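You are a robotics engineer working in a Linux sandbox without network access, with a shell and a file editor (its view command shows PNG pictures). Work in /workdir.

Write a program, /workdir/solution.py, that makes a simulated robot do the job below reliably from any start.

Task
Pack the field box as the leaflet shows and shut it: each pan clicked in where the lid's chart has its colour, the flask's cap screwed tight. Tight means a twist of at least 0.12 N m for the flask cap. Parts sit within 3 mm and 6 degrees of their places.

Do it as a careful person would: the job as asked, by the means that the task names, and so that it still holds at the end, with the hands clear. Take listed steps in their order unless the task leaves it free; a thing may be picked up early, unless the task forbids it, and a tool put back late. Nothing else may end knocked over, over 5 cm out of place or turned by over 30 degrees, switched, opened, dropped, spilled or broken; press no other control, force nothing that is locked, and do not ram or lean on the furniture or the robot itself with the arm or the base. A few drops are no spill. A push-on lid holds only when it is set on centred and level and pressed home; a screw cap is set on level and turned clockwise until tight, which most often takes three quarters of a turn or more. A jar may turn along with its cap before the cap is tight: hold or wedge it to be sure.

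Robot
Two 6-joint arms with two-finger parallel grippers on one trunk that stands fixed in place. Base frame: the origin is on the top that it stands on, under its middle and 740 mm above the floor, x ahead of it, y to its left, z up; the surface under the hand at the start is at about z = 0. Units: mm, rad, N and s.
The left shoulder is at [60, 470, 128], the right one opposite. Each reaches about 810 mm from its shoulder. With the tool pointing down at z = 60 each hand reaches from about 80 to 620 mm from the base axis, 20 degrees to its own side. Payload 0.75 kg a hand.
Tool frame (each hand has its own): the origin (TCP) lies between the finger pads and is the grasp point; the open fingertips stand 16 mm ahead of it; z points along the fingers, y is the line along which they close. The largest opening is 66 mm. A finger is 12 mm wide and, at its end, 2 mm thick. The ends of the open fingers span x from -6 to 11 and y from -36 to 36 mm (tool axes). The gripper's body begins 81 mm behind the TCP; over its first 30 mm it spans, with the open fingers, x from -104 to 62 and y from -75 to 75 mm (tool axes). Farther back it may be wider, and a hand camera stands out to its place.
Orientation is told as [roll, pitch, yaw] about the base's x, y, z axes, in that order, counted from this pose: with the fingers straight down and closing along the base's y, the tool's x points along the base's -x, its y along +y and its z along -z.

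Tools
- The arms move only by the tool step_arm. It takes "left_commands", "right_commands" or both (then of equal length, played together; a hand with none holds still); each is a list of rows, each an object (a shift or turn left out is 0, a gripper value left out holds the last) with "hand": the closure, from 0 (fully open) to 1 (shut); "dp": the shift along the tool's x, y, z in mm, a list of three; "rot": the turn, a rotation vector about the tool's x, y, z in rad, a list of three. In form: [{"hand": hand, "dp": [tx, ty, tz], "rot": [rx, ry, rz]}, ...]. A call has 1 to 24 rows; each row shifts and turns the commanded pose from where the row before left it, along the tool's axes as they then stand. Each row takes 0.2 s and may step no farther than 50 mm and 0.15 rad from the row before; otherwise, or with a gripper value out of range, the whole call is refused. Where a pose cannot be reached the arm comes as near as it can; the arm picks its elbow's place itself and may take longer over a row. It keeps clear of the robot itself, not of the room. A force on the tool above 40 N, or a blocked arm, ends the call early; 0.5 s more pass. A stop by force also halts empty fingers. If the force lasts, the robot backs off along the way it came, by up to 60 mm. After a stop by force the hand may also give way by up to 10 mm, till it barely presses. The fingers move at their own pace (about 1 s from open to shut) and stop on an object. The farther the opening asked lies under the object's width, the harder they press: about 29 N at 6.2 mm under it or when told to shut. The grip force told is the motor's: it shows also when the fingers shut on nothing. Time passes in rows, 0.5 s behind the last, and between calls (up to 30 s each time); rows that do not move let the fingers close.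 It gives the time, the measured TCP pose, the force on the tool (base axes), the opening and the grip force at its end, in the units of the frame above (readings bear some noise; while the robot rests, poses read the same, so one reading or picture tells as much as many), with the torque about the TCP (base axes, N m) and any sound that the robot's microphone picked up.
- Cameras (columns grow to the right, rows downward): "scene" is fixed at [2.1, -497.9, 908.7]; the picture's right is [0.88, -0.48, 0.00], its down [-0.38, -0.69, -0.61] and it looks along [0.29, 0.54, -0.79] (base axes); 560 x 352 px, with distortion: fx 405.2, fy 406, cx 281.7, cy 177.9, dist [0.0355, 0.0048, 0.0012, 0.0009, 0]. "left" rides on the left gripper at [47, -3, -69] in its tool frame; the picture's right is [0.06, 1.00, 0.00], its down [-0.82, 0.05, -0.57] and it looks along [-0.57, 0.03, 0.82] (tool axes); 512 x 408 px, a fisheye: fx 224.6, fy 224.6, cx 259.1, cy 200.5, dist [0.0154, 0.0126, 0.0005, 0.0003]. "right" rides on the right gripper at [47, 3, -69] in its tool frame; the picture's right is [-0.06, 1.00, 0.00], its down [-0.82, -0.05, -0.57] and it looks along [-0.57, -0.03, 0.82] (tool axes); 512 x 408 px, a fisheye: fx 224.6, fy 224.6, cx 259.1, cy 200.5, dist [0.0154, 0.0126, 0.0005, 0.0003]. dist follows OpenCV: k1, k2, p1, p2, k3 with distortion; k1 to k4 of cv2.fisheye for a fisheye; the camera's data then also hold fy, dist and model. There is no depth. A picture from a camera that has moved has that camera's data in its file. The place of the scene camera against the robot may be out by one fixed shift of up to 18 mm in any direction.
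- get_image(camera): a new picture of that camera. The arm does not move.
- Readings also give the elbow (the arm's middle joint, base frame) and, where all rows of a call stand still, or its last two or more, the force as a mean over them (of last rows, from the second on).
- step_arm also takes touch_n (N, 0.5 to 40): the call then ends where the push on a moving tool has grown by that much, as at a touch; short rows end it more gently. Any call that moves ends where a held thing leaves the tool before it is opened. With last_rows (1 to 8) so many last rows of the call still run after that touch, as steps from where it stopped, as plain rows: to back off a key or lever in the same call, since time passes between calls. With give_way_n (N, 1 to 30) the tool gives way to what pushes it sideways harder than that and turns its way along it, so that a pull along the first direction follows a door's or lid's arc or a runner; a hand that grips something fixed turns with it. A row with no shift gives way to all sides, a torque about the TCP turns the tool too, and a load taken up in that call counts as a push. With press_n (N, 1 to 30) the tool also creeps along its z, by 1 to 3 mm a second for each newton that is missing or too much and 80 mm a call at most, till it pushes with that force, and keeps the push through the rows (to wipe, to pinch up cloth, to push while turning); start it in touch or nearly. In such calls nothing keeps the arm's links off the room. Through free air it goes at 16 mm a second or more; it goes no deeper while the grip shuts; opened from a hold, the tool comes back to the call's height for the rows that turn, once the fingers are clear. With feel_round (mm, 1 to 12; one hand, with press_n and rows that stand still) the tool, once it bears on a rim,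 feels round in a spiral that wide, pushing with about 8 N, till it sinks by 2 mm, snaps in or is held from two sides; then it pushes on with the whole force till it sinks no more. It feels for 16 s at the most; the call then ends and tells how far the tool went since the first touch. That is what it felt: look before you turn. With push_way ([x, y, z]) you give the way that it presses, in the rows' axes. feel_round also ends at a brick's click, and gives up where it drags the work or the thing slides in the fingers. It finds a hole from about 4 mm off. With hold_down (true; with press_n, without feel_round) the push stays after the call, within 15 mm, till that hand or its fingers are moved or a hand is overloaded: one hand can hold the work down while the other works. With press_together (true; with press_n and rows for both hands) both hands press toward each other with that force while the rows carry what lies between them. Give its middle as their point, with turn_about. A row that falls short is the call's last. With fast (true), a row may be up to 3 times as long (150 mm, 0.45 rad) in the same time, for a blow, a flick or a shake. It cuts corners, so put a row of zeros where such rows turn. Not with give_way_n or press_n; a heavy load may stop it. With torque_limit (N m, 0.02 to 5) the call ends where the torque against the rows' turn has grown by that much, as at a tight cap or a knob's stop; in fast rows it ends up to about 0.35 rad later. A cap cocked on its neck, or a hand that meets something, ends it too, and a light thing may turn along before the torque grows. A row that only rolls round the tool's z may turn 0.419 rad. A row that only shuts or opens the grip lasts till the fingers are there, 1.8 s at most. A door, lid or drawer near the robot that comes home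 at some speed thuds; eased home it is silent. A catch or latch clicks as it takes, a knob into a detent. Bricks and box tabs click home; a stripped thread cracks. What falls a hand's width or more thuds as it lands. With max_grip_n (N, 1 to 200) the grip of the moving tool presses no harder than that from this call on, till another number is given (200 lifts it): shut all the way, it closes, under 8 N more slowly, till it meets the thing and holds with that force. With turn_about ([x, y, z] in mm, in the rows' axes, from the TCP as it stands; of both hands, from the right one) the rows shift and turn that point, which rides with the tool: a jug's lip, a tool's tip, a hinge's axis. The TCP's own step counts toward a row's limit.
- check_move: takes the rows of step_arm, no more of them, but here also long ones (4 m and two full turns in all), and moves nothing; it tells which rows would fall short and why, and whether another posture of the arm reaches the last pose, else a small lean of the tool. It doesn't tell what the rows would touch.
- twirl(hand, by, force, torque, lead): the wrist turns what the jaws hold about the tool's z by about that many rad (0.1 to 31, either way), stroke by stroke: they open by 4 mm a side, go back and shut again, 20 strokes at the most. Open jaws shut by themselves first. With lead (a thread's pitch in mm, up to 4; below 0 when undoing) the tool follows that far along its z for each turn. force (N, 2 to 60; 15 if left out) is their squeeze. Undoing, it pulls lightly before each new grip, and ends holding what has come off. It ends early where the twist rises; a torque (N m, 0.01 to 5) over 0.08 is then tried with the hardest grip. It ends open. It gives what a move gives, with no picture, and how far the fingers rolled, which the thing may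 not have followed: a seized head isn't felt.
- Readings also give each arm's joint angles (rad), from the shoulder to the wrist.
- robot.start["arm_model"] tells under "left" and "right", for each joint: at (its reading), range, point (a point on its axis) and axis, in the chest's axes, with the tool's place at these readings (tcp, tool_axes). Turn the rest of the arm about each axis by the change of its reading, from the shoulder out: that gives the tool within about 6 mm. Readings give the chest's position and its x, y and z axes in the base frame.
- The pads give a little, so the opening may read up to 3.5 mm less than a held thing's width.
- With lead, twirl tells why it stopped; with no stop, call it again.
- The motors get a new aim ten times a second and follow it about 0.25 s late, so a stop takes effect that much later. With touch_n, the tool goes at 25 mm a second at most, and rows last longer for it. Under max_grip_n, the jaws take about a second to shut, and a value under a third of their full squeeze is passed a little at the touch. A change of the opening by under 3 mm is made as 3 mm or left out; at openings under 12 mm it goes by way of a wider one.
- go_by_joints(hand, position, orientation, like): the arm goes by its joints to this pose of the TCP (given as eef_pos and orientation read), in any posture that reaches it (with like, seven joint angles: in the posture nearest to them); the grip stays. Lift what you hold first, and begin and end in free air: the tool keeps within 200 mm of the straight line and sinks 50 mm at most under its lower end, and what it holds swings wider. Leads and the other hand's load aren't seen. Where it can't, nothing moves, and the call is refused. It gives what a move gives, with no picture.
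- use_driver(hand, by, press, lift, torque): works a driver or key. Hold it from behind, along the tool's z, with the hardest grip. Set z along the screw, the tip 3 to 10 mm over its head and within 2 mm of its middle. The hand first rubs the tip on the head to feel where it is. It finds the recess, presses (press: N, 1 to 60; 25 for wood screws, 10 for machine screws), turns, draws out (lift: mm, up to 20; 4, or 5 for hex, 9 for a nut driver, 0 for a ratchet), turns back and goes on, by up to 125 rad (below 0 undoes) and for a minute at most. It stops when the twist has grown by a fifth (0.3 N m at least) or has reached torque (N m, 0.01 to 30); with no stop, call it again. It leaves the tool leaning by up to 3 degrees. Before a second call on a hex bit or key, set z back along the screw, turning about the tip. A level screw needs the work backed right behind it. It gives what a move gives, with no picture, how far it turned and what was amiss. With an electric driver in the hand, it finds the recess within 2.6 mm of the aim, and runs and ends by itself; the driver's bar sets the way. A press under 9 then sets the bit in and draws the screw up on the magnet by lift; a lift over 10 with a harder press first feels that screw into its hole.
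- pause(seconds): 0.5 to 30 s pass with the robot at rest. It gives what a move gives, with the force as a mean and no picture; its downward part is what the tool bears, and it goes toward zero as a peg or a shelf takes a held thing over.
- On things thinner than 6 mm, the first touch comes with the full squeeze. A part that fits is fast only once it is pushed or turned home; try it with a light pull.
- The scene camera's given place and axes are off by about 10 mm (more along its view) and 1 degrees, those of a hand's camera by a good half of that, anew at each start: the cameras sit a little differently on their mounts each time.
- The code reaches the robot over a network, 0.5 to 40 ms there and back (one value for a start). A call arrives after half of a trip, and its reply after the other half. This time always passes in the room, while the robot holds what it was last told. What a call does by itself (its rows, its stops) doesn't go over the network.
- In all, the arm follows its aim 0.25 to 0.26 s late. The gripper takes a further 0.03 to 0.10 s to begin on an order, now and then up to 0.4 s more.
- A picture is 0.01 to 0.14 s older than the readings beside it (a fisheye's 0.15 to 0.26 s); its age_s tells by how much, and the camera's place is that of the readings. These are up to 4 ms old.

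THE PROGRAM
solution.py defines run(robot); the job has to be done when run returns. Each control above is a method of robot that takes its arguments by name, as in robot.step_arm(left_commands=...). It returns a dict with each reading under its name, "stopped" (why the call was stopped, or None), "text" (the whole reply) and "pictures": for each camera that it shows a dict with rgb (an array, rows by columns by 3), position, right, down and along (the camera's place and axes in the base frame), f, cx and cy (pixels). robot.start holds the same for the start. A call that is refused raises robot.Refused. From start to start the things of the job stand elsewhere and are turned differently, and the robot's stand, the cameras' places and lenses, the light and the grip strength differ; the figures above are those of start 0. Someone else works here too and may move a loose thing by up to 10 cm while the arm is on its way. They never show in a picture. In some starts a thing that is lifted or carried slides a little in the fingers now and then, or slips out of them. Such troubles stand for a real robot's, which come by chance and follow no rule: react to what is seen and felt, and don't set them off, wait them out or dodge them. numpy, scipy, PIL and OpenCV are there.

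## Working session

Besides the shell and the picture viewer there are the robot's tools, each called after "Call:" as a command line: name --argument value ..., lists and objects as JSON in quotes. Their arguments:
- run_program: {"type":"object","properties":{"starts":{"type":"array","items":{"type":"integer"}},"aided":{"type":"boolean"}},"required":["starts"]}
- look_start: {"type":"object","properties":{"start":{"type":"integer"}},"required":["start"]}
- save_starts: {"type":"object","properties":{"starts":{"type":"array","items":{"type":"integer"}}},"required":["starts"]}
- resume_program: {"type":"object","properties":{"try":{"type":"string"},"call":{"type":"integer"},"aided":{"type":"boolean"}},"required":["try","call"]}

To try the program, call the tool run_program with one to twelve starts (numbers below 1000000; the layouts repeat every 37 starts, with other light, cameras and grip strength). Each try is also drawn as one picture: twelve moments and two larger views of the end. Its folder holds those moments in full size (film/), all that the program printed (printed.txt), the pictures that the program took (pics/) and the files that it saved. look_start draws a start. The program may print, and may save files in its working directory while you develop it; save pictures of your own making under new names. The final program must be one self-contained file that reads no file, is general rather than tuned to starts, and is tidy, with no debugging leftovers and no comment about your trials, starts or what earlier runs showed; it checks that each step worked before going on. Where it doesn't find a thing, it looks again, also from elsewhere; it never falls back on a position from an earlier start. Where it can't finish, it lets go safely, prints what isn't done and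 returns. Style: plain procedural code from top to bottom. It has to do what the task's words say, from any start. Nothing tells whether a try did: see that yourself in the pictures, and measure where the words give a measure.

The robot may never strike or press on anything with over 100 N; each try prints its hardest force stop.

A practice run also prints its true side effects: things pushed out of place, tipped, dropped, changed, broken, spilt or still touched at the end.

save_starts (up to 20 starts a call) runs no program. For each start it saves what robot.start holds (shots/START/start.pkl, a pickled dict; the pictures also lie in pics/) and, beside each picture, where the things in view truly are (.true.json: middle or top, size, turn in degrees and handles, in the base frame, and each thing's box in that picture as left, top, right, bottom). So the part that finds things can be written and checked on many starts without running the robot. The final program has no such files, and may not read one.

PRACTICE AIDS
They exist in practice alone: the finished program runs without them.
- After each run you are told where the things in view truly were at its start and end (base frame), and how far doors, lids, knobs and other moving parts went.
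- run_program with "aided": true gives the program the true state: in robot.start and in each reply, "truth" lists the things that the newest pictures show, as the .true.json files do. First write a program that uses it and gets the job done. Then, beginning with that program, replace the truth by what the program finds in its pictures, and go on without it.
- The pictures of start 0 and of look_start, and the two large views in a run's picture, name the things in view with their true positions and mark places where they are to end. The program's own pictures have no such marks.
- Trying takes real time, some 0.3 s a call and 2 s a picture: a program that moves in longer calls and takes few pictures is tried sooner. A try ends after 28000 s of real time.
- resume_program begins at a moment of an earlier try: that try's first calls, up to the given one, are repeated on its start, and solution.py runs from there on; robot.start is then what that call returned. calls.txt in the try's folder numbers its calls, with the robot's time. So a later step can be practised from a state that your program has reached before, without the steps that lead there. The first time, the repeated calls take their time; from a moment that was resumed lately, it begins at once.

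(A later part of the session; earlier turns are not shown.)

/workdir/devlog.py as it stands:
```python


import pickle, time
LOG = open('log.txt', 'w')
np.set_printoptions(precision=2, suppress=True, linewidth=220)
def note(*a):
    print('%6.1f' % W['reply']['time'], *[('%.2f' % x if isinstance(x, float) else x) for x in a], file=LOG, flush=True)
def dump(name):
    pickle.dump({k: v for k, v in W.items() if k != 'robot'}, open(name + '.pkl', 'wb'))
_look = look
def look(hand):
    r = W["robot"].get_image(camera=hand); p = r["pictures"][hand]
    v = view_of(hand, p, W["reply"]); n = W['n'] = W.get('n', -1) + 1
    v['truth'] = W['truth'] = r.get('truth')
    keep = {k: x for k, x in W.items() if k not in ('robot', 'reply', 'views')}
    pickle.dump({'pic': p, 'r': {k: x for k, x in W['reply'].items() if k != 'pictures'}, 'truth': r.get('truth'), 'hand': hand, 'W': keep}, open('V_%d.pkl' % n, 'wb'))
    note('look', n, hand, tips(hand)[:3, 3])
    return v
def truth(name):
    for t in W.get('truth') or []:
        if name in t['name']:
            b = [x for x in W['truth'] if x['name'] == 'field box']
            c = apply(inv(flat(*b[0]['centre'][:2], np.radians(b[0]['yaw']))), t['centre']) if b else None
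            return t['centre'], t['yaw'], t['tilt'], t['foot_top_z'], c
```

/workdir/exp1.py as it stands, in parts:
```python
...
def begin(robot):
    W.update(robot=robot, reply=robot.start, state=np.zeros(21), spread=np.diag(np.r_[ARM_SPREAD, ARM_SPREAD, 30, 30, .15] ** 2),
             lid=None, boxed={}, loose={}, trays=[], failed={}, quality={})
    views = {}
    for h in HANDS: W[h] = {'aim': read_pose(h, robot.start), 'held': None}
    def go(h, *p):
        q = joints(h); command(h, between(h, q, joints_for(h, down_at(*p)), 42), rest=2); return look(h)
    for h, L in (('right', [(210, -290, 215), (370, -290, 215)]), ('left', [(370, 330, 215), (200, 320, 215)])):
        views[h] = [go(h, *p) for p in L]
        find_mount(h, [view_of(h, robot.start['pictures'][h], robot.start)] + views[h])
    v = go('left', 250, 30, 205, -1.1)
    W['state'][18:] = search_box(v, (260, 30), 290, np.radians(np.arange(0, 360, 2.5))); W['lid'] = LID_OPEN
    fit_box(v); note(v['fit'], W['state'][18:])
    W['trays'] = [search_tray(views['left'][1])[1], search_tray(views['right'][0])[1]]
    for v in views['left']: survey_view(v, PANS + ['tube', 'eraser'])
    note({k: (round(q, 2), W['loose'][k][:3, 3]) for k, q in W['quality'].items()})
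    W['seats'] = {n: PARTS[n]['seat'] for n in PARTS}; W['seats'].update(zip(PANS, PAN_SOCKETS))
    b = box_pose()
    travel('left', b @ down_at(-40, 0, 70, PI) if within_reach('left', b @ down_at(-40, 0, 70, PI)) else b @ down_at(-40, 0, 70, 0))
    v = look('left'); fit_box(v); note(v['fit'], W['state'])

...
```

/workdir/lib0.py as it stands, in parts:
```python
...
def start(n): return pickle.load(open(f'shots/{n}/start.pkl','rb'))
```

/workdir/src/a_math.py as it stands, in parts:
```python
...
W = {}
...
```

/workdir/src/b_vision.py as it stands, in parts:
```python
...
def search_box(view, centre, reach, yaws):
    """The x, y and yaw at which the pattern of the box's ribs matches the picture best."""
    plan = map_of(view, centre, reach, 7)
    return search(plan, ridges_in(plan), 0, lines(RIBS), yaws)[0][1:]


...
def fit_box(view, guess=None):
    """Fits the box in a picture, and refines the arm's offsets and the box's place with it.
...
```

```bash
cd /workdir; cat src/c_plan.py src/d_motion.py; cat runs/011_start34/log.txt; ls runs/011_start34
```

```text
# ---------------------------------------------------------------- planning

OPEN_WIDTH, PAD_MIDDLE, REACH = 66.0, 3.5, 599.0


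def shell(x0, x1, y0, y1, z0, z1, spacing=14):
    points = grid(x0, x1, y0, y1, z0, z1, spacing)
    return points[(np.isclose(points, [x0, y0, z0]) | np.isclose(points, [x1, y1, z1])).any(1)]


HAND_BODY = np.vstack([shell(-20, 20, -76, 76, -113, -88), shell(38, 62, -16, 16, -108, -80),
                       shell(-116, -58, -21, 21, -155, -108), shell(-58, 25, -30, 30, -150, -113, 20),
                       shell(-35, 35, -35, 35, -240, -150, 24)])


def hand_points(opening):
    """Points on the fingers and the gripper's body, in the frame of the fingertips."""
    points = [HAND_BODY]
    for h in (0, 3, 7, 12, 18, 25, 33, 42, 52, 63, 75):
        k = min(h, 63)
        rim = grid(-1 - 0.4 * k, 9.5 + 0.35 * k, opening / 2 + 0.09 * k, opening / 2 + 2 + 0.43 * k, -h, -h, 5 + h / 4)
        points += [rim, rim * [1, -1, 1]]
    return np.vstack(points)


def obstacles(skip=()):
    """All that an arm has to keep clear of, but for the things named."""
    here, box = np.eye(4), box_pose()
    solids = [solid("table", here, -500, 900, -900, 900, -50, 0), solid("pole", here, -60, 60, -60, 60, 0, 900)]
    for base in (flat(*shoulder_of(hand)[:2], k * PI / 4) for hand in HANDS for k in range(4)):
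        solids += [solid("base", base, -102, 102, -42, 42, 0, 20), solid("base", base, -74, 74, -31, 31, 0, 190)]
    x, y = TRAY_HALF
    for T in W["trays"]:
        solids += [solid("tray", T, *block, 0, 12) for block in (
            (-x, x, -y, 7 - y), (-x, x, y - 7, y), (-x, 7 - x, -y, y), (x - 7, x, -y, y))]
    if W["trays"]:
        far = np.vstack([apply(T, grid(-x, x, -y, y, spacing=999)) for T in W["trays"]]).max(0)
        solids += [solid("leaflet", pose(rot_y(0.45), (far[0] + 8, 0, 0)), 0, 300, -260, 330, -50, 320),
                   solid("wall", here, -500, 900, far[1] + 90, 900, 0, 900)]
    if W["lid"] is not None:
        solids += [(name, T, half + 3) for name, T, half in lid_solids()]
        solids += [solid("floor", box, -133, 133, -73, 73, 0, 7)]
        solids += [solid("box", box, *block) for block in (
            (-133, 133, -73, -70.5, 0, 13), (-133, 133, 70.5, 76, 0, 15), (-133, -130.5, -73, 73, 0, 13),
            (130.5, 133, -73, 73, 0, 13), (24, 30, 9.5, 15.5, 0, 31), (-124.5, -118.5, 9.5, 15.5, 0, 31),
            (24, 27, -63, -46, 0, 17), (-120, -117, -63, -46, 0, 17),
            (-21.5, -15.5, -63.5, -45.5, 0, 16), (-77.5, -71.5, -63.5, -45.5, 0, 16))]
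    for name in [*W["loose"], *W["boxed"]]:
        solids += part_solids(name, place_of(name))
    return [s for s in solids if s[0] not in skip]


def clearances(hand, angles, points, solids):
    """For each set of joint angles, how near the points on the hand and the forearm come to a solid."""
    clouds = []
    for q in angles:
        elbow, wrist, T = arm_points(shoulder_of(hand), q)
        clouds.append(np.vstack([apply(T, points), np.linspace(elbow, wrist, 12) - [0, 0, 28]]))
    cloud = np.vstack(clouds)
    least = np.full(len(cloud), 40.0)
    for _, T, half in solids:
        near = np.flatnonzero((abs(cloud - T[:3, 3]) < abs(T[:3, :3]) @ half + 40).all(1))
        outside = abs((cloud[near] - T[:3, 3]) @ T[:3, :3]) - half
        least[near] = np.minimum(least[near], norm(np.maximum(outside, 0), axis=1) + np.minimum(outside.max(1), 0))
    return least.reshape(len(clouds), -1).min(1)


def stretch(hand, T):
    return norm(apply(T, [0, 0, -WRIST_TO_TCP - TCP_TO_TIP]) - shoulder_of(hand))


def within_reach(hand, T):
    q = joints_for(hand, T) - offsets(hand)
    return stretch(hand, T) < REACH and (q > JOINT_LOW).all() and (q < JOINT_HIGH).all()


def pose_cost(hand, T, opening, rise, solids):
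    """How awkward it is to bring the fingertips down to T from `rise` above it."""
    poses = [raised(T, dz) for dz in (0, rise / 2, rise)]
    if not all(within_reach(hand, P) for P in poses):
        return np.inf
    room = clearances(hand, [joints_for(hand, P) for P in poses], hand_points(opening), solids).min()
    if room < 0.5:
        return np.inf
    return max(0, 6 - room) ** 2 / 8 + (max(0, stretch(hand, T) - 560) / 22) ** 2


def grips_of(name):
    """The ways to hold a part: (cost, pose of the fingertips in the part's frame, width)."""
    part = PARTS[name]
    for axis, place, across, cost in part["grips"]:
        for yaw in np.arange(0, 2 * PI, PI / 6 if name == "cap" else PI) + (1 - axis) * PI / 2:
            for lean in np.radians([0, 10, -10, 20, -20, 30, -30]):
                G = pose(rot_z(yaw) @ DOWN @ rot_y(lean), (place, 0, part["hold"] + 4 * abs(np.sin(lean))))
                yield cost + (lean / 0.25) ** 2, G @ pose(t=(-PAD_MIDDLE, 0, 0)), across


def seats_of(name):
    """The poses in the box's frame in which a part is rightly packed."""
    turns = 1 if name == "cap" else PARTS[name]["turns"]
    return [W["seats"][name] @ flat(0, 0, 2 * PI * k / turns) for k in range(turns)]


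def pick_options(name, T):
    """(cost, hand, grip, width) of the ways to take a part that lies at T, the best first."""
    solids = obstacles((name, "table"))
    options = [(cost + pose_cost(hand, T @ G, across + 9, HOVER, solids) + W["failed"].get((name, hand, i), 0),
                hand, G, across, i) for hand in HANDS for i, (cost, G, across) in enumerate(grips_of(name))]
    return sorted((o for o in options if o[0] < np.inf), key=lambda o: o[0])


def seat_cost(name, hand, G, across):
    """The cost and the seat of the best way to pack a part that is held with the grip G."""
    solids = obstacles((name, "table", "floor") + (("flask",) if name == "cap" else ()))
    seats = seats_of(name)
    if name == "cap":
        seats = [seats[0] @ flat(0, 0, yaw) for yaw in np.arange(0, 2 * PI, PI / 6)]
    return min(((pose_cost(hand, raised(box_pose() @ seat @ G, 1), across + 5, PARTS[name]["entry"] + 20, solids), seat)
                for seat in seats), key=lambda pair: pair[0])


def between(hand, a, b, stride):
    """Joint angles evenly spaced from a to b, with the hand's places about `stride` apart."""
    way = max(norm(pose_at(hand, a)[:3, 3] - pose_at(hand, b)[:3, 3]), abs(b - a)[[0, 3, 4, 5]].max() * 320,
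              abs(b - a)[[1, 2]].max() * 150)
    return list(np.linspace(a, b, int(way / stride) + 2)[1:])


def at_height(hand, q, height):
    """The joint angles with the fingertips raised to a height, drawn in if that is out of reach."""
    T = pose_at(hand, q)
    T = raised(T, max(0, height - T[2, 3]))
    inward = unit((shoulder_of(hand) - T[:3, 3]) * [1, 1, 0])
    while stretch(hand, T) > REACH - 4:
        T = shifted(T, 3 * inward)
    raised_angles = joints_for(hand, T)
    raised_angles[5] = q[5] + wrap(raised_angles[5] - q[5])
    return raised_angles


def find_path(hand, start, goal, points, solids):
    """Joint angles that lead from start to goal clear of the solids, as low as they can."""
    def room_on(stops):
        path = [q for a, b in zip(stops, stops[1:]) for q in between(hand, a, b, 20)]
        places = np.array([pose_at(hand, q)[:3, 3] for q in path])
        wanted = np.minimum(20, np.min([room + 0.08 * norm(places - pose_at(hand, q)[:3, 3], axis=1) - 1.5
                                        for q, room in zip((start, goal), ends)], 0))
        return (clearances(hand, path, points, solids) - wanted).min()

    ends = np.minimum(20, clearances(hand, [start, goal], points, solids))
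    routes = [[start, goal]]
    for height in (55, 80, 120, 165, 200, 240):
        a, b = at_height(hand, start, height), at_height(hand, goal, height)
        routes += [[start, a, b, goal], [start, a, np.r_[b[:5], a[5]], b, goal], [start, a, np.r_[a[:5], b[5]], b, goal]]
    generator = np.random.default_rng(0)
    for _ in range(60):
        a, b = (at_height(hand, q, generator.uniform(100, 260)) for q in (start, goal))
        a, b = (np.clip(q + generator.normal(size=6) * [0.1, 0.1, 0.1, 0, 0.1, 0.4], JOINT_LOW, JOINT_HIGH) for q in (a, b))
        routes.append([start, a, b, goal])
    best = (-np.inf, None)
    for stops in routes:
        best = max(best, (room_on(stops), stops), key=lambda pair: pair[0])
        if best[0] >= 0:
            break
    note("path", [r is best[1] for r in routes].index(True), best[0], ends)  #dev
    if best[0] < -12:
        raise Trouble("no free way for the %s arm" % hand)
    return [q for a, b in zip(best[1], best[1][1:]) for q in between(hand, a, b, 40)]


# ------------------------------------------------------------------ moving

# How far the soft joints hang below their command, and how far they trail it.
SAG = np.array([0, -0.013, -0.007, 0, 0, 0])
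PLAY = np.array([0.004, 0.012, 0.010, 0.004, 0.005, 0.003])
HOVER = 35.0


def opening_of(hand):
    return W["reply"][hand + "_width"]


def step(hand, rows, **options):
    W["reply"] = W["robot"].step_arm(**{hand + "_commands": rows}, **options)
    return W["reply"]["stopped"]


def command(hand, angles, stride=45, rest=1, **options):
    """Aims the joints at a list of angles in turn. Returns why the arm stopped early, if it did."""
    rows, aim = [], W[hand]["aim"]
    for q in angles:
        here, aim = aim, forward(SHOULDER[hand], q - offsets(hand) + SAG)
        move = to_vector(TIP @ inv(here) @ aim @ inv(TIP))
        count = int(max(norm(move[:3]) / stride, norm(move[3:]) / 0.145)) + 1
        rows += [{"dp": (turned(move[3:] * i / count).T @ move[:3] / count).tolist(),
                  "rot": (move[3:] / count).tolist()} for i in range(count)]
    rows += [{"dp": [0, 0, 0]}] * rest
    for first in range(0, len(rows), 24):
        stopped = step(hand, rows[first:first + 24], **options)
        if stopped:
            note("stopped", stopped)  #dev
            W[hand]["aim"] = read_pose(hand, W["reply"])
            return stopped
    W[hand]["aim"] = aim
    return None


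def aimed_joints(hand):
    return backward(SHOULDER[hand], W[hand]["aim"]) + offsets(hand) - SAG


def nudge(hand, change, **options):
    """Moves the joints by a small change, with as much lead as their friction takes up."""
    q = joints(hand)
    way = np.sign(change) * (abs(change) > 0.0006)
    lead = way * np.clip(way * (aimed_joints(hand) - q), 0.7 * PLAY, 2 * PLAY)
    return command(hand, [q + change + lead], **options)


def settle(hand, goal, tolerance, point=(0, 0, 0), tries=5):
    """Brings a point of the hand to where it is at the goal pose, within a sideways tolerance.

    What is left after the large joints have moved is made up by the wrist, which has less play.
    """
    scales = np.array([tolerance, tolerance, max(1.0, tolerance), 0.015, 0.015, 0.006 + 0.008 * tolerance])

    def miss(change):
        T = pose_at(hand, q + change)
        return np.r_[apply(T, point) - apply(goal, point), turn_of(T[:3, :3] @ goal[:3, :3].T)] / scales

    for attempt in range(tries + 1):
        q = joints(hand)
        note("  settle", miss(0) * scales * [1, 1, 1, 57.3, 57.3, 57.3], (aimed_joints(hand) - q) * 1e3)  #dev
        if norm(miss(0)[:2]) < 1 and abs(miss(0)[2:]).max() < 1:
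            return True
        if attempt == tries:
            return False
        slopes = np.stack([(miss(d) - miss(0)) / 1e-5 for d in np.eye(6)[3:] * 1e-5], 1)
        change = np.r_[0, 0, 0, np.linalg.lstsq(slopes * [[3], [3], [1], [1], [1], [1]], -miss(0) * [3, 3, 1, 1, 1, 1],
                                                rcond=None)[0]]
        if abs(miss(change)).max() > 0.85:
            change = wrap(joints_for(hand, goal) - q)
        if nudge(hand, change):
            return False


def carried_points(hand):
    points, held = hand_points(opening_of(hand)), W[hand]["held"]
    if held:
        x, y, z = np.array(PARTS[held[0]]["size"]) / [2, 2, 1]
        points = np.vstack([points, apply(held[1], shell(-x, x, -y, y, 0, z, 11))])
    return points


def travel(hand, goal, skip=()):
    """Takes the fingertips to a pose through free air."""
    end = joints_for(hand, goal)
    path = find_path(hand, joints(hand), end, carried_points(hand), obstacles(skip))
    last = np.sign(end - (path[-2] if len(path) > 1 else joints(hand)))
    stopped = command(hand, path[:-1] + [end + 0.5 * PLAY * last], rest=2)
    if stopped:
        raise Trouble("the %s arm was stopped on its way: %s" % (hand, stopped))


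def set_fingers(hand, opening, **options):
    step(hand, [{"hand": float(np.clip(1 - opening / OPEN_WIDTH, 0, 1))}], **options)
   2.5 look 0 right [ 212.3  -288.65  217.6 ]
   4.3 look 1 right [ 368.54 -289.53  220.3 ]
   6.5 look 2 left [367.09 332.25 221.6 ]
   8.5 look 3 left [201.62 318.04 217.61]
  12.9 look 4 left [249.47  31.09 209.3 ]
  12.9 (182, 184, array([-0.08,  0.05,  0.23,  0.22,  0.1 ,  0.11])) [259.41  14.34   4.64]
  12.9 {'tangerine pan': (np.float64(0.98), array([296.78, 290.17,   2.68])), 'opera pan': (np.float64(1.0), array([385.02, 336.61,   5.26])), 'mauve pan': (np.float64(0.99), array([308.11, 401.16,   1.35])), 'azure pan': (np.float64(0.99), array([291.02, 234.83,   1.41])), 'leaf green pan': (np.float64(0.96), array([302.45, 345.45,   0.39])), 'earth brown pan': (np.float64(0.98), array([391.86, 392.56,   1.39])), 'black pan': (np.float64(0.97), array([243.85, 339.84,   1.65])), 'eraser': (np.float64(0.92), array([383.98, 261.01,   1.44])), 'lemon pan': (np.float64(1.0), array([121.98, 342.6 ,  -0.2 ])), 'vermilion pan': (np.float64(0.95), array([ 98.96, 280.81,  -1.15])), 'lagoon pan': (np.float64(0.97), array([225.57, 391.12,   1.55])), 'tube': (np.float64(0.65), array([384.34, 207.75,   4.26]))}
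  12.9 path 0 20.00 [20. 20.]
  26.4 look 5 left [265.19  53.34  68.11]
  26.4 (16, 117, array([ 0.07,  1.17, -0.95, -1.01,  0.43, -0.5 ])) [  0.     0.     0.    -0.01   0.     0.     0.17  -0.07  -0.05   0.     0.     0.     0.     0.     0.     0.     0.     0.   259.41  14.34   4.64]
  26.4 ===== lemon pan 5.81 left [ 0.    3.03  6.25  1.93 -1.93  0.52]
  27.9 path 0 8.53 [20. 20.]
  34.4 look 6 left [125.29 336.35  42.41]
  34.4 seen 0.98 [113.98 333.48   0.34] [-8.01 -9.12  0.55] ([118.0, 336.0, 7.0], -93.0, 0, [0.0, 13.0], array([-371.42, -149.88,    7.  ]))
  34.4   settle [11.77  5.87 25.82 -0.71 -0.97  0.34] [ -5.04  -2.74  12.21 -11.01   5.56  11.81]
  35.4   settle [ 2.59  0.19  1.19 -0.32 -0.46  0.02] [-10.26  16.58  10.3  -17.14  -3.34   0.25]
  36.3   settle [ 1.4   0.17  0.98 -0.41 -0.25  0.31] [ -0.21   0.48  -0.55 -14.83  -3.3   10.9 ]
  36.3   settle [ 1.4   0.17 10.98 -0.41 -0.25  0.31] [ -0.21   0.48  -0.55 -14.83  -3.3   10.9 ]
  37.2   settle [ 2.88 -1.52  2.37 -0.7  -0.68 -0.05] [ -5.57  21.55   7.92 -11.16  -4.69   3.6 ]
  38.1   settle [ 1.09 -0.14 -0.3   0.   -0.28 -0.05] [ -5.82  19.89   8.06 -13.29  -2.98   7.24]
  39.2 closed 30.80 26.90
  40.1 path 35 1.50 [20.    7.88]
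  46.0 look 7 left [305.79 108.04  24.63]
V_0.pkl
V_1.pkl
V_2.pkl
V_3.pkl
V_4.pkl
V_5.pkl
V_6.pkl
V_7.pkl
calls.txt
film
film.png
log.txt
pics
printed.txt
solution.py
```

```bash
cd /workdir; cat src/b_vision.py; cat runs/011_start34/calls.txt; cat runs/011_start34/printed.txt
```

```text
# ------------------------------------------------------------------ seeing

FINGER_UP = np.array([0.199, 0.436, -1])
FINGER_DOWN = np.array([-0.353, 0.095, -1])


def finger_corners(opening):
    """For each finger the ends of its tip and the edges that rise from them."""
    for side in (1, -1):
        mirror = np.array([1, side, 1])
        yield (side, mirror * [9.1, opening / 2 + 1.7, 0], mirror * FINGER_UP,
               mirror * [-0.8, opening / 2, 0], mirror * FINGER_DOWN)


def finger_marks(opening):
    marks = []
    for side, outer, up, inner, down in finger_corners(opening):
        lines = np.vstack([along(outer + 30 * up, outer + 2 * up, 10),
                           along(inner + [7.5, 0, 0], inner + [1.5, 0, 0], 6),
                           along(inner + 2 * down, inner + 35 * down, 10)])
        marks.append(lines * [1, 1, 1, side, side, side])
    return np.vstack(marks)


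def view_of(hand, picture, reply):
    rgb = np.asarray(picture["rgb"], np.float32)
    return {"hand": hand, "lens": {k: picture[k] for k in ("f", "fy", "cx", "cy", "dist")},
            "rgb": rgb, "grey": np.log(rgb.mean(2) + 4), "opening": reply[hand + "_width"],
            "joints": read_joints(hand, reply)}


def look(hand):
    return view_of(hand, W["robot"].get_image(camera=hand)["pictures"][hand], W["reply"])


def tips_in(view, state=None):
    hand = view["hand"]
    return forward(shoulder_of(hand, state), view["joints"] + offsets(hand, state))


def camera_in(view):
    return tips_in(view) @ W[view["hand"]]["mount"]


def find_mount(hand, views):
    """Finds where the camera sits on the hand from the outlines of the fingers."""
    picture = W["robot"].start["pictures"][hand]
    axes = Rotation.from_matrix(np.array([picture[k] for k in ("right", "down", "along")]).T).as_matrix()
    given = inv(read_pose(hand, W["robot"].start)) @ pose(axes, picture["position"])
    shifts = np.array(list(itertools.product(np.arange(-18, 18.1, 1.5), repeat=3)))
    score = 0
    for view in views:
        marks = finger_marks(view["opening"])
        normals = line_pixels(view["lens"], moved(inv(given), marks))[1]
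        pixels = project(view["lens"], apply(inv(given), marks[:, :3] - shifts[:, None]))
        grey = cv2.GaussianBlur(view["grey"], (0, 0), 1.5)
        score += np.clip(sample(grey, pixels + 2 * normals) - sample(grey, pixels - 2 * normals), -0.2, 0.3).mean(1)

    def mount(x):
        return shifted(given @ pose(turned(x[3:])), x[:3])

    def marks_at(x, view):
        return moved(inv(mount(x)), finger_marks(view["opening"]))

    x = np.r_[shifts[score.argmax()], 0, 0, 0]
    for reach in (2.5, 1.5, 1.0):
        seen = [trace(v["lens"], np.sqrt(v["rgb"].mean(2)), marks_at(x, v), reach) for v in views]
        x = solve(lambda y: np.concatenate([line_errors(v["lens"], marks_at(y, v), found)[contrast > 0.15]
                                            for v, (found, contrast) in zip(views, seen)]),
                  x, [5, 5, 6, 0.008, 0.008, 0.008], 0.4)[0]
    W[hand]["mount"] = mount(x)


def open_pixels(view):
    """A mask of the picture without the fingers and the dark border."""
    if "open" not in view:
        lens, camera = view["lens"], inv(W[view["hand"]]["mount"])
        mask = np.zeros(view["grey"].shape, np.uint8)
        cv2.circle(mask, (int(lens["cx"]), int(lens["cy"])), 246, 1, -1)
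        rise = np.linspace(0, 1, 20)[:, None]
        for side, outer, up, inner, down in finger_corners(view["opening"]):
            rim = np.vstack([(outer + 75 * rise * up)[::-1], inner + 95 * rise * down])
            pixels = np.vstack([project(lens, apply(camera, rim)), [[lens["cx"] + side * 400, 500]]])
            cv2.fillPoly(mask, [np.round(pixels).astype(np.int32)], 0)
        view["open"] = cv2.erode(mask, np.ones((7, 7), np.uint8), borderValue=0).astype(np.float32)
    return view["open"]


def hidden(eye, points, solids):
    """Which points lie behind one of the solids, seen from the eye."""
    behind = np.zeros(len(points), bool)
    for _, T, half in solids:
        start, ends = apply(inv(T), eye), apply(inv(T), points)
        a, b = (-half - start) / (ends - start + 1e-9), (half - start) / (ends - start + 1e-9)
        enters, leaves = np.minimum(a, b).max(1), np.maximum(a, b).min(1)
        behind |= (enters < leaves) & (enters < 1) & (leaves > 0)
    return behind


def in_sight(view, camera, points, solids=()):
    pixels = project(view["lens"], apply(inv(camera), points))
    return (sample(open_pixels(view), pixels) > 0.99) & ~hidden(camera[:3, 3], points, solids)


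def balanced(view):
    """The picture without its colour cast."""
    if "balanced" not in view:
        pixels = cv2.blur(view["rgb"], (3, 3))[open_pixels(view) > 0] + 3
        pixels = pixels[pixels.max(1) < 252]
        pixels = pixels[pixels.min(1) >= np.percentile(pixels.min(1), 90)]
        view["balanced"] = (view["rgb"] + 3) / np.median(pixels / pixels.mean(1, keepdims=True), 0)
    return view["balanced"]


def hue_axis(hue):
    return np.cos(np.radians(hue - np.array([0, 120, 240], np.float32))) / 1.5


def likeness(rgb, white, colour):
    """How well each pixel has a colour, from 0 to 1."""
    hue, saturations, values = colour
    top = rgb.max(-1) + 1e-3
    result = 1
    for measure, (low, high) in ((1 - rgb.min(-1) / top, saturations), (top / white, values)):
        result = result * np.clip(0.5 + np.minimum(measure - low if low else 1, high - measure) / 0.08, 0, 1)
    if hue is not None:
        off = np.arctan2(rgb @ hue_axis(hue + 90), rgb @ hue_axis(hue))
        result = result * np.clip(2 - abs(off) / 0.12, 0, 1)
    return result


def contrast_image(view, colour):
    """An image that is darker on things of this colour than round them."""
    rgb = balanced(view)
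    weights = np.full(3, 1 / 3) if colour[0] is None else -hue_axis(colour[0])
    return rgb @ weights.astype(np.float32) / np.percentile(rgb[::4, ::4], 85)


# --------------------------------------------------------------- searching

MAP_STEP = 1.25


def map_of(view, centre, reach, level):
    """The picture laid onto a level plane round a point, as a map whose rows follow y."""
    x, y = (c + np.arange(-reach, reach, MAP_STEP) for c in centre[:2])
    points = np.stack(np.broadcast_arrays(x[None], y[:, None], level), -1)
    camera = camera_in(view)
    pixels = project(view["lens"], apply(inv(camera), points)).astype(np.float32)
    rgb, seen = (cv2.remap(image, pixels, None, cv2.INTER_LINEAR) for image in (balanced(view), open_pixels(view)))
    seen = (seen > 0.99) & (norm(points[..., :2] - camera[:2, 3], axis=-1) < 1.5 * camera[2, 3])
    if W["lid"] is not None:
        lid = solid("lid", lid_pose(W["lid"]), -136, 136, -151, 3, -3, 31)
        coarse = points[::2, ::2]
        behind = hidden(camera[:3, 3], coarse.reshape(-1, 3), [lid]).reshape(coarse.shape[:2])
        seen &= ~behind.repeat(2, 0).repeat(2, 1)[:len(y), :len(x)]
    rgb = cv2.GaussianBlur(rgb, (0, 0), 0.7)
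    white = cv2.blur(cv2.dilate(rgb.min(2) * seen, np.ones((45, 45))), (11, 11))
    white = np.maximum(white, 0.75 * np.percentile(balanced(view)[::4, ::4].min(2), 97))
    return {"x": x, "y": y, "rgb": rgb, "white": white, "seen": seen}


def ridges_in(plan):
    """Thin bright lines on a plain ground, from -1 to 1."""
    grey, rgb = np.log(plan["rgb"].mean(2) + 1), cv2.GaussianBlur(plan["rgb"], (0, 0), 2)
    ridges = cv2.GaussianBlur(grey, (0, 0), 0.9) - cv2.GaussianBlur(grey, (0, 0), 3)
    return np.clip(ridges / 0.03, -1, 1) * (rgb.max(2) < 1.2 * rgb.min(2))


def search(plan, image, unseen, pattern, yaws):
    """For each yaw the best score of a pattern on a map with its x, y and yaw, the best first."""
    image = np.where(plan["seen"], image, unseen).astype(np.float32)
    half = int(norm(np.vstack(pattern)[:, :2], axis=1).max() / MAP_STEP) + 2
    matches = []
    for yaw in yaws:
        kernel = np.zeros((2 * half + 1,) * 2, np.float32)
        for points, sign in zip(pattern, (1, -1)):
            cells = np.round(points @ rot_z(yaw).T / MAP_STEP).astype(int) + half
            np.add.at(kernel, (cells[:, 1], cells[:, 0]), sign / max(len(points), 1))
        _, score, _, (i, j) = cv2.minMaxLoc(cv2.filter2D(image, -1, kernel, borderType=cv2.BORDER_REPLICATE))
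        matches.append((score, plan["x"][i], plan["y"][j], yaw))
    return sorted(matches, reverse=True)


def search_box(view, centre, reach, yaws):
    """The x, y and yaw at which the pattern of the box's ribs matches the picture best."""
    plan = map_of(view, centre, reach, 7)
    return search(plan, ridges_in(plan), 0, lines(RIBS), yaws)[0][1:]


def search_tray(view):
    """The score and pose of the tray under the camera."""
    plan = map_of(view, camera_in(view)[:3, 3], 260, 12)
    rim = cv2.GaussianBlur(likeness(plan["rgb"], plan["white"], TRAY_RIM), (0, 0), 1.5)
    pattern = [lines(outline(-x, x, -y, y, 0, 8, 15))[0] for x, y in (TRAY_HALF, TRAY_HALF - 8)]
    score, *place = search(plan, rim, 0, pattern, np.radians(np.arange(-90, 90, 2)))[0]
    return score, flat(*place)


def support(point):
    """The height of the table or tray at a point."""
    return TRAY_FLOOR * any((abs(apply(inv(T), point)[:2]) < TRAY_HALF).all() for T in W["trays"])


def find_part(view, plan, name):
    """How well a part is seen on a map of a picture, from 0 to 1, and its pose."""
    part, best, tried = PARTS[name], (0, None), []
    period = 2 * PI / part["turns"]
    if part["colour"] is None:
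        image, unseen = ridges_in(plan), 0
    else:
        image, unseen = likeness(plan["rgb"], plan["white"], part["colour"]), 0.3
        if (image * plan["seen"]).sum() < 50:
            return best
    for score, x, y, yaw in search(plan, image, unseen, part["pattern"],
                                   np.arange(0, period, min(0.2, 6 / part["size"][0]))):
        if score < 0.5 or len(tried) == 5 or best[0] > 0.9:
            break
        if all(np.hypot(x - a, y - b) > 10 or abs(wrap(yaw - c, period)) > 0.45 for a, b, c in tried):
            tried.append((x, y, yaw))
            T = flat(x, y, yaw, support([x, y, 0]) + part.get("rests", 0))
            T, share = fit_part(view, name, T, [5, 5, 2, 0.01, 0.01, 0.3])
            best = max(best, (0.7 * share + 0.3 * score, T), key=lambda pair: pair[0])
    return best


# ----------------------------------------------------------------- fitting

def part_features(view, name, eye):
    """Groups of (marks, image, is a ridge) that a part shows to an eye in its own frame."""
    part = PARTS[name]
    if name == "insert":
        return [(WELLS, view["grey"], True)]
    image = contrast_image(view, part["colour"])
    return [(silhouette(points, eye), image, False) for points in part["shapes"]]


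def fit(lens, groups, seen_from, y, reaches):
    """Fits a pose with six standard normal parameters to the lines in a picture.

    Returns the parameters, their information, and how many marks were met.
    """
    def errors(y):
        T = seen_from(y)
        return np.concatenate([line_errors(lens, moved(T, marks), found)[contrast > 0.02]
                               for (marks, _, _), (found, contrast) in zip(groups, traced)])

    for reach in reaches:
        traced = [trace(lens, image, moved(seen_from(y), marks), reach, ridge) for marks, image, ridge in groups]
        y, info = solve(errors, y, np.ones(6), reach / 2.5)
    middle = apply(seen_from(y), np.vstack([g[0] for g in groups])[:, :3].mean(0))
    return y, info, (abs(errors(y)) < max(0.5, 0.5 * lens["f"] / norm(middle))).sum()


def in_view(view, T, groups, solids):
    """The groups, in a frame at T, without the marks that are hidden."""
    groups = [(marks[in_sight(view, camera_in(view), apply(T, marks[:, :3]), solids)], image, ridge)
              for marks, image, ridge in groups]
    return [g for g in groups if len(g[0])]


def fit_part(view, name, T, spread, reaches=(5, 3, 1.5)):
    """Fits a part near the pose T. Returns its pose and the share of its marks that were met."""
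    camera, share = camera_in(view), 0
    middle = pose(t=(0, 0, PARTS[name]["size"][2] / 2))
    for _ in range(2):
        groups = part_features(view, name, apply(inv(T), camera[:3, 3]))
        total = sum(len(g[0]) for g in groups)
        groups = in_view(view, T, groups, lid_solids())
        if not groups:
            return T, 0
        start = inv(camera) @ T @ middle
        y, _, met = fit(view["lens"], groups, lambda y: start @ from_vector(y * spread) @ inv(middle),
                        np.zeros(6), reaches)
        result = T @ middle @ from_vector(y * spread) @ inv(middle)
        T, reaches = result, reaches[1:]
        share = met / max(sum(len(g[0]) for g in groups), 0.4 * total)
    return T, share


def box_features(view):
    """The ribs and the packed pans that should be in sight, in the box's frame."""
    box, held = box_pose(), W[view["hand"]]["held"]
    solids = lid_solids() + (part_solids(held[0], tips_in(view) @ held[1], 3) if held else [])
    others = {name: part_solids(name, place_of(name), 2.5) for name in W["boxed"]}
    groups = in_view(view, box, [(RIBS, view["grey"], True)], sum(others.values(), solids))
    for name, T in W["boxed"].items():
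        if name in PANS:
            eye = apply(inv(box @ T), camera_in(view)[:3, 3])
            paint = [(moved(T, marks[::2]), image, ridge) for marks, image, ridge in part_features(view, name, eye)]
            groups += in_view(view, box, paint, sum((s for n, s in others.items() if n not in PANS), solids))
    return groups


def fit_box(view, guess=None):
    """Fits the box in a picture, and refines the arm's offsets and the box's place with it.

    Returns the pose of the fingertips in the box's frame, or None if the fit is poor.
    """
    state, mount = W["state"], W[view["hand"]]["mount"]
    expected = inv(box_pose()) @ tips_in(view)
    slopes = np.stack([to_vector(inv(expected) @ inv(box_pose(state + d)) @ tips_in(view, state + d)) / 1e-5
                       for d in np.eye(len(state)) * 1e-5], 1)
    root = np.linalg.cholesky(slopes @ W["spread"] @ slopes.T + np.diag([1, 1, 0.7, 0.004, 0.004, 0.005]) ** 2)
    y = np.zeros(6) if guess is None else inv(root) @ to_vector(inv(expected) @ inv(guess) @ tips_in(view))
    groups = box_features(view)
    total = sum(len(g[0]) for g in groups)
    if total < 20:
        return None
    y, info, met = fit(view["lens"], groups, lambda y: inv(expected @ from_vector(root @ y) @ mount), y, (5, 3, 2, 1.4))
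    view["fit"] = (int(met), total, y)
    if met < 0.65 * total:
        return None
    gain = W["spread"] @ slopes.T @ inv(root).T
    W["state"] = state + gain @ y
    W["spread"] = W["spread"] - gain @ (np.eye(6) - inv(np.eye(6) + info / 2)) @ gain.T
    return expected @ from_vector(root @ y)
1 2.5 s step_arm
2 2.5 s get_image
3 4.3 s step_arm
4 4.3 s get_image
5 6.5 s step_arm
6 6.5 s get_image
7 8.5 s step_arm
8 8.5 s get_image
9 12.9 s step_arm
10 12.9 s get_image
11 26.4 s step_arm
12 26.4 s get_image
13 27.9 s step_arm
14 33.2 s step_arm
15 34.4 s step_arm
16 34.4 s get_image
17 35.4 s step_arm
18 36.3 s step_arm
19 37.2 s step_arm
20 38.1 s step_arm
21 39.2 s step_arm
22 40.1 s step_arm
23 46.0 s step_arm
24 46.0 s get_image
Traceback (most recent call last):
  File "solution.py", line 1095, in run
    note('hand', share, to_vector(G @ H) * [1, 1, 1, 57.3, 57.3, 57.3], 'box', v['fit'], 'off', to_vector(inv(seat) @ S @ H) * [1, 1, 1, 57.3, 57.3, 57.3], truth(name))
                                                                                                          ~~~~~~~~~~^~~
ValueError: matmul: Input operand 1 does not have enough dimensions (has 0, gufunc core with signature (n?,k),(k,m?)->(n?,m?) requires 1)
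```

View /workdir/runs/011_start34/film.png

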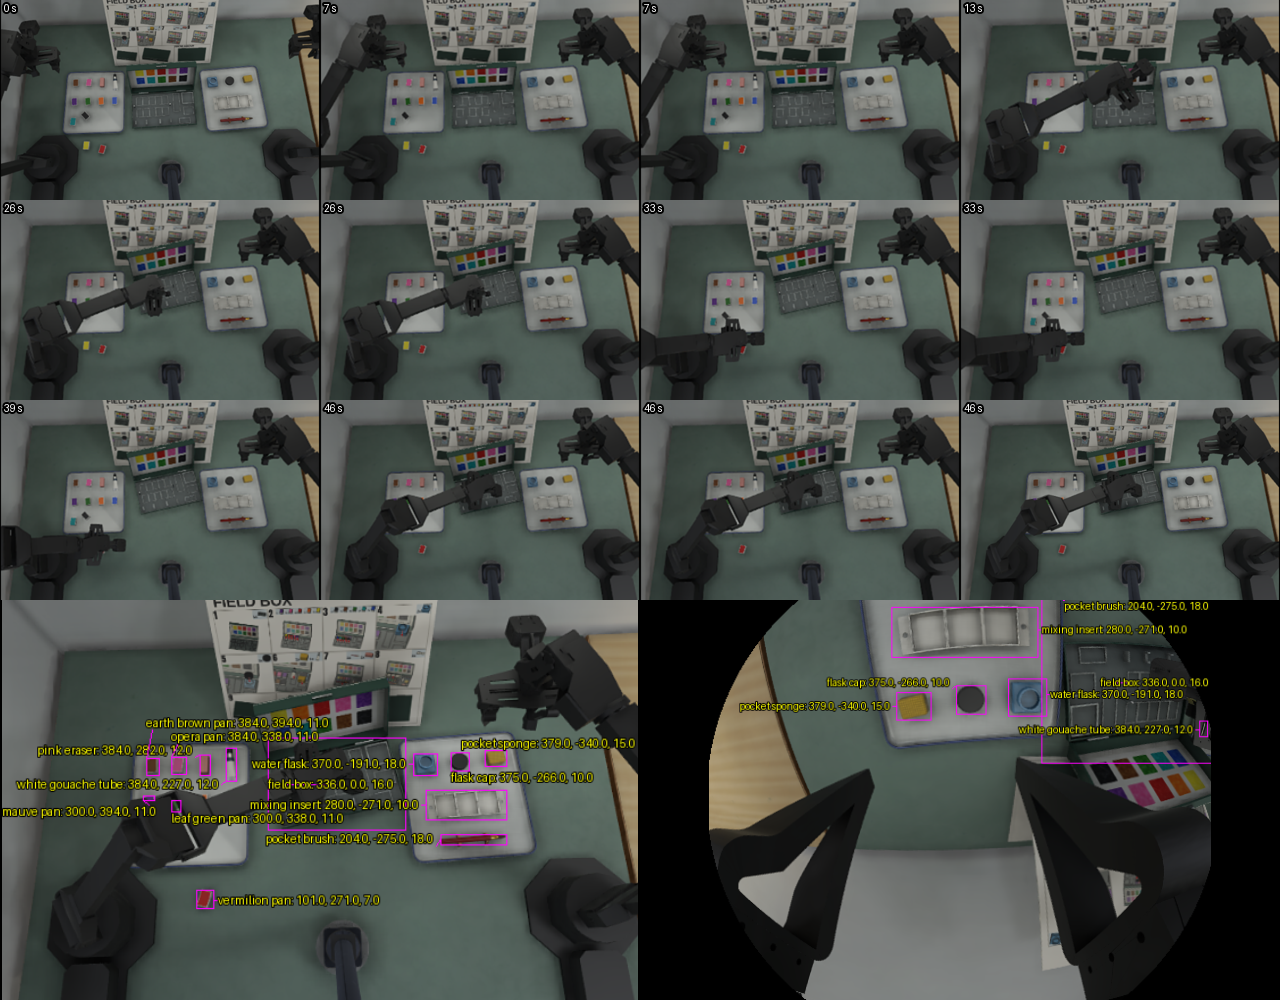

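```bash
cd /workdir; cat > solution.py <<'EOF'
def run(robot):
    print(robot.start.get("text","")[:600])
EOF
```

```text
(no output)
```

Call:
resume_program --try "011_start34" --call 11

```text
start 34: the program ran to its end; ended at 26 s after 0 calls; force stops 0; side effects: none; picture: runs/012_start34/film.png
truly, at the start (base frame, mm): field box middle [259.0, 21.0, 16.0], turned -88.0 degrees; white gouache tube middle [384.0, 227.0, 12.0], turned -87.0 degrees; water flask middle [370.0, -191.0, 18.0], turned -87.0 degrees; pocket sponge middle [379.0, -340.0, 15.0], turned -82.0 degrees; pink eraser middle [384.0, 282.0, 12.0], turned 0.0 degrees; pocket brush middle [204.0, -275.0, 18.0], turned -87.0 degrees; mixing insert middle [280.0, -271.0, 10.0], turned -87.0 degrees; lemon pan middle [118.0, 336.0, 7.0], turned -93.0 degrees; tangerine pan middle [300.0, 282.0, 11.0], turned -86.0 degrees; vermilion pan middle [101.0, 271.0, 7.0], turned -106.0 degrees; opera pan middle [384.0, 338.0, 11.0], turned -96.0 degrees; mauve pan middle [300.0, 394.0, 11.0], turned -84.0 degrees; azure pan middle [300.0, 226.0, 11.0], turned -89.0 degrees; lagoon pan middle [216.0, 394.0, 11.0], turned -94.0 degrees; leaf green pan middle [300.0, 338.0, 11.0], turned -82.0 degrees; earth brown pan middle [384.0, 394.0, 11.0], turned -87.0 degrees
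truly, at the end (base frame, mm): field box middle [336.0, 0.0, 16.0], turned -79.0 degrees; white gouache tube middle [384.0, 227.0, 12.0], turned -87.0 degrees; water flask middle [370.0, -191.0, 18.0], turned -87.0 degrees; pocket sponge middle [379.0, -340.0, 15.0], turned -82.0 degrees; pink eraser middle [384.0, 282.0, 12.0], turned 0.0 degrees; pocket brush middle [204.0, -275.0, 18.0], turned -87.0 degrees; mixing insert middle [280.0, -271.0, 10.0], turned -87.0 degrees; lemon pan middle [118.0, 336.0, 7.0], turned -93.0 degrees; tangerine pan middle [300.0, 282.0, 11.0], turned -86.0 degrees; vermilion pan middle [101.0, 271.0, 7.0], turned -106.0 degrees; opera pan middle [384.0, 338.0, 11.0], turned -96.0 degrees; mauve pan middle [300.0, 394.0, 11.0], turned -84.0 degrees; azure pan middle [300.0, 226.0, 11.0], turned -89.0 degrees; lagoon pan middle [216.0, 394.0, 11.0], turned -94.0 degrees; leaf green pan middle [300.0, 338.0, 11.0], turned -82.0 degrees; earth brown pan middle [384.0, 394.0, 11.0], turned -87.0 degrees
time: 26.4
left_eef_pos: [267.2, 52.5, 86.8]
left_orientation: [-0.019, -0.002, 1.499]
left_wrist_force: [3.3, -6.0, -0.2]
left_mean force: [2.77, -6.19, -0.39]
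left_torque: [0.12, 0.08, -0.01]
left_width: 65.9
left_gripper_force: 0.1
left_joint angles: [1.117, 0.426, 0.0, 1.45, -0.017, 1.257, 2.621]
left_elbow: [137.9, 310.1, 377.0]
right_eef_pos: [369.9, -288.7, 237.5]
right_orientation: [0.002, -0.024, -0.002]
right_wrist_force: [-1.4, -0.5, 0.1]
right_mean force: [-1.27, -0.52, -0.21]
right_torque: [0.01, 0.01, -0.01]
right_width: 65.9
right_gripper_force: 0.1
right_joint angles: [0.536, -
```

```bash
cd /workdir
cat >> src/b_vision.py <<'EOF'


def reset_box(place):
    W["state"], W["spread"] = np.r_[W["state"][:18], place], W["spread"].copy()
    W["spread"][18:], W["spread"][:, 18:] = 0, 0
    W["spread"][18:, 18:] = np.diag([20, 20, 0.1]) ** 2


def find_box(view):
    """As fit_box, but the box is searched for if it is no longer where it was."""
    W["spread"][18:, 18:] += np.diag([0.4, 0.4, 0.002]) ** 2
    seen = fit_box(view)
    if seen is None:
        before = W["state"], W["spread"]
        reset_box(search_box(view, W["state"][18:20], 260, W["state"][20] + np.radians(np.arange(-40, 41, 2))))
        seen = fit_box(view)
        note("box searched", W["state"][18:], view.get("fit"))  #dev
        if seen is None:
            W["state"], W["spread"] = before
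    return seen
EOF
sed -i 's/fit_box(v)/find_box(v)/g' exp1.py; sh mk.sh exp1.py; cat mk.sh
```

```text
cat src/[a-d]_*.py devlog.py "$@" > solution.py
```

Call:
run_program --starts '[34]' --aided true

```text
start 34: the program crashed; ended at 50 s after 29 calls; force stops 0; side effects: fb lemon is still touched; picture: runs/013_start34/film.png
truly, at the start (base frame, mm): field box middle [259.0, 21.0, 16.0], turned -88.0 degrees; white gouache tube middle [384.0, 227.0, 12.0], turned -87.0 degrees; water flask middle [370.0, -191.0, 18.0], turned -87.0 degrees; pocket sponge middle [379.0, -340.0, 15.0], turned -82.0 degrees; pink eraser middle [384.0, 282.0, 12.0], turned 0.0 degrees; pocket brush middle [204.0, -275.0, 18.0], turned -87.0 degrees; mixing insert middle [280.0, -271.0, 10.0], turned -87.0 degrees; lemon pan middle [118.0, 336.0, 7.0], turned -93.0 degrees; tangerine pan middle [300.0, 282.0, 11.0], turned -86.0 degrees; vermilion pan middle [101.0, 271.0, 7.0], turned -106.0 degrees; opera pan middle [384.0, 338.0, 11.0], turned -96.0 degrees; mauve pan middle [300.0, 394.0, 11.0], turned -84.0 degrees; azure pan middle [300.0, 226.0, 11.0], turned -89.0 degrees; lagoon pan middle [216.0, 394.0, 11.0], turned -94.0 degrees; leaf green pan middle [300.0, 338.0, 11.0], turned -82.0 degrees; earth brown pan middle [384.0, 394.0, 11.0], turned -87.0 degrees
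truly, at the end (base frame, mm): field box middle [259.0, 21.0, 16.0], turned -88.0 degrees; white gouache tube middle [384.0, 227.0, 12.0], turned -87.0 degrees; water flask middle [370.0, -191.0, 18.0], turned -87.0 degrees; pocket sponge middle [379.0, -340.0, 15.0], turned -82.0 degrees; pink eraser middle [384.0, 282.0, 12.0], turned 0.0 degrees; pocket brush middle [204.0, -275.0, 18.0], turned -87.0 degrees; mixing insert middle [280.0, -271.0, 10.0], turned -87.0 degrees; lemon pan middle [304.0, 115.0, 27.0], turned -88.0 degrees; tangerine pan middle [300.0, 282.0, 11.0], turned -86.0 degrees; vermilion pan middle [101.0, 271.0, 7.0], turned -106.0 degrees; opera pan middle [384.0, 338.0, 11.0], turned -96.0 degrees; mauve pan middle [300.0, 394.0, 11.0], turned -84.0 degrees; azure pan middle [300.0, 226.0, 11.0], turned -89.0 degrees; leaf green pan middle [300.0, 338.0, 11.0], turned -82.0 degrees; earth brown pan middle [384.0, 394.0, 11.0], turned -87.0 degrees; flask cap middle [375.0, -266.0, 10.0], turned 93.0 degrees
Traceback (most recent call last):
  File "solution.py", line 1115, in run
    note('hand', share, to_vector(G @ H) * [1, 1, 1, 57.3, 57.3, 57.3], 'box', v['fit'], 'off', to_vector(inv(seat) @ S @ H) * [1, 1, 1, 57.3, 57.3, 57.3], truth(name))
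                                                                                                          ~~~~~~~~~~^~~
ValueError: matmul: Input operand 1 does not have enough dimensions (has 0, gufunc core with signature (n?,k),(k,m?)->(n?,m?) requires 1)
```

```bash
cd /workdir; tail -22 runs/013_start34/log.txt | cut -c1-330
```

```text
  12.7 path 0 20.00 [20. 20.]
  26.3 look 5 left [264.04  53.09  68.16]
  26.3 (109, 118, array([ 0.15, -2.18, -0.58,  0.54, -0.31, -0.52])) [ -0.     0.01  -0.    -0.02   0.01  -0.03   0.42  -0.1   -0.1    0.     0.     0.     0.     0.     0.     0.     0.     0.   253.08  15.06   4.67]
  26.3 ===== lemon pan 5.81 left [ 0.    3.03  6.25  1.93 -1.93  0.52]
  27.5 path 0 8.39 [20. 20.]
  34.0 look 6 left [124.91 336.69  42.63]
  34.0 seen 0.98 [112.54 332.69   2.47] [ -8.72 -10.21   2.33] ([118.0, 336.0, 7.0], -93.0, 0, [0.0, 13.0], array([-319.73, -129.92,    7.  ]))
  34.0   settle [12.73  7.01 23.91 -0.58 -1.02 -1.7 ] [ -5.43  -4.61  12.79 -12.5    5.22  11.42]
  35.0   settle [ 2.76  0.26  0.62 -0.25 -0.57 -0.22] [ -8.03  14.21  10.23 -19.92  -1.33   0.88]
  36.0   settle [ 1.76 -1.21  0.78 -0.5  -0.38  0.09] [ -0.38   0.1    3.3  -15.31  -3.69   8.63]
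  36.9   settle [ 1.68 -0.9   0.99 -0.45 -0.39 -0.02] [ -4.63  15.22   7.13 -14.24   4.95   8.92]
  37.8   settle [ 1.38 -0.44  0.33 -0.21 -0.32 -0.14] [ -5.07  17.95  -0.2  -14.18   6.59   8.16]
  37.8   settle [ 1.38 -0.44 10.33 -0.21 -0.32 -0.14] [ -5.07  17.95  -0.2  -14.18   6.59   8.16]
  38.7   settle [ 1.57  0.08 -0.34  0.   -0.66  0.32] [ -0.12  16.33   6.54 -15.93  -1.5   11.45]
  39.6   settle [ 1.75 -0.23 -0.24  0.03 -0.4   0.  ] [ -1.44  -0.68   1.46 -15.39  -0.71  10.81]
  40.5   settle [ 1.76 -0.45 -0.26 -0.09 -0.38 -0.06] [  0.06   1.08  -0.39 -16.57   6.51  11.6 ]
  41.4   settle [ 1.89 -0.95  0.03 -0.1  -0.48 -0.11] [  1.44  -0.06   1.64 -17.79   8.03  13.13]
  42.4   settle [ 1.74  0.1   1.29  0.21 -0.32 -0.18] [ -1.06   2.38   0.62 -15.84   5.01   7.35]
  43.3 closed 30.80 27.40
  44.2 path 35 1.36 [20.    7.88]
  50.1 look 7 left [298.29 108.96  29.88]
  50.1 box searched [248.08  55.06   4.67] (40, 97, array([ 0.17, -0.07,  0.05, -0.37, -0.57, -0.76]))
```

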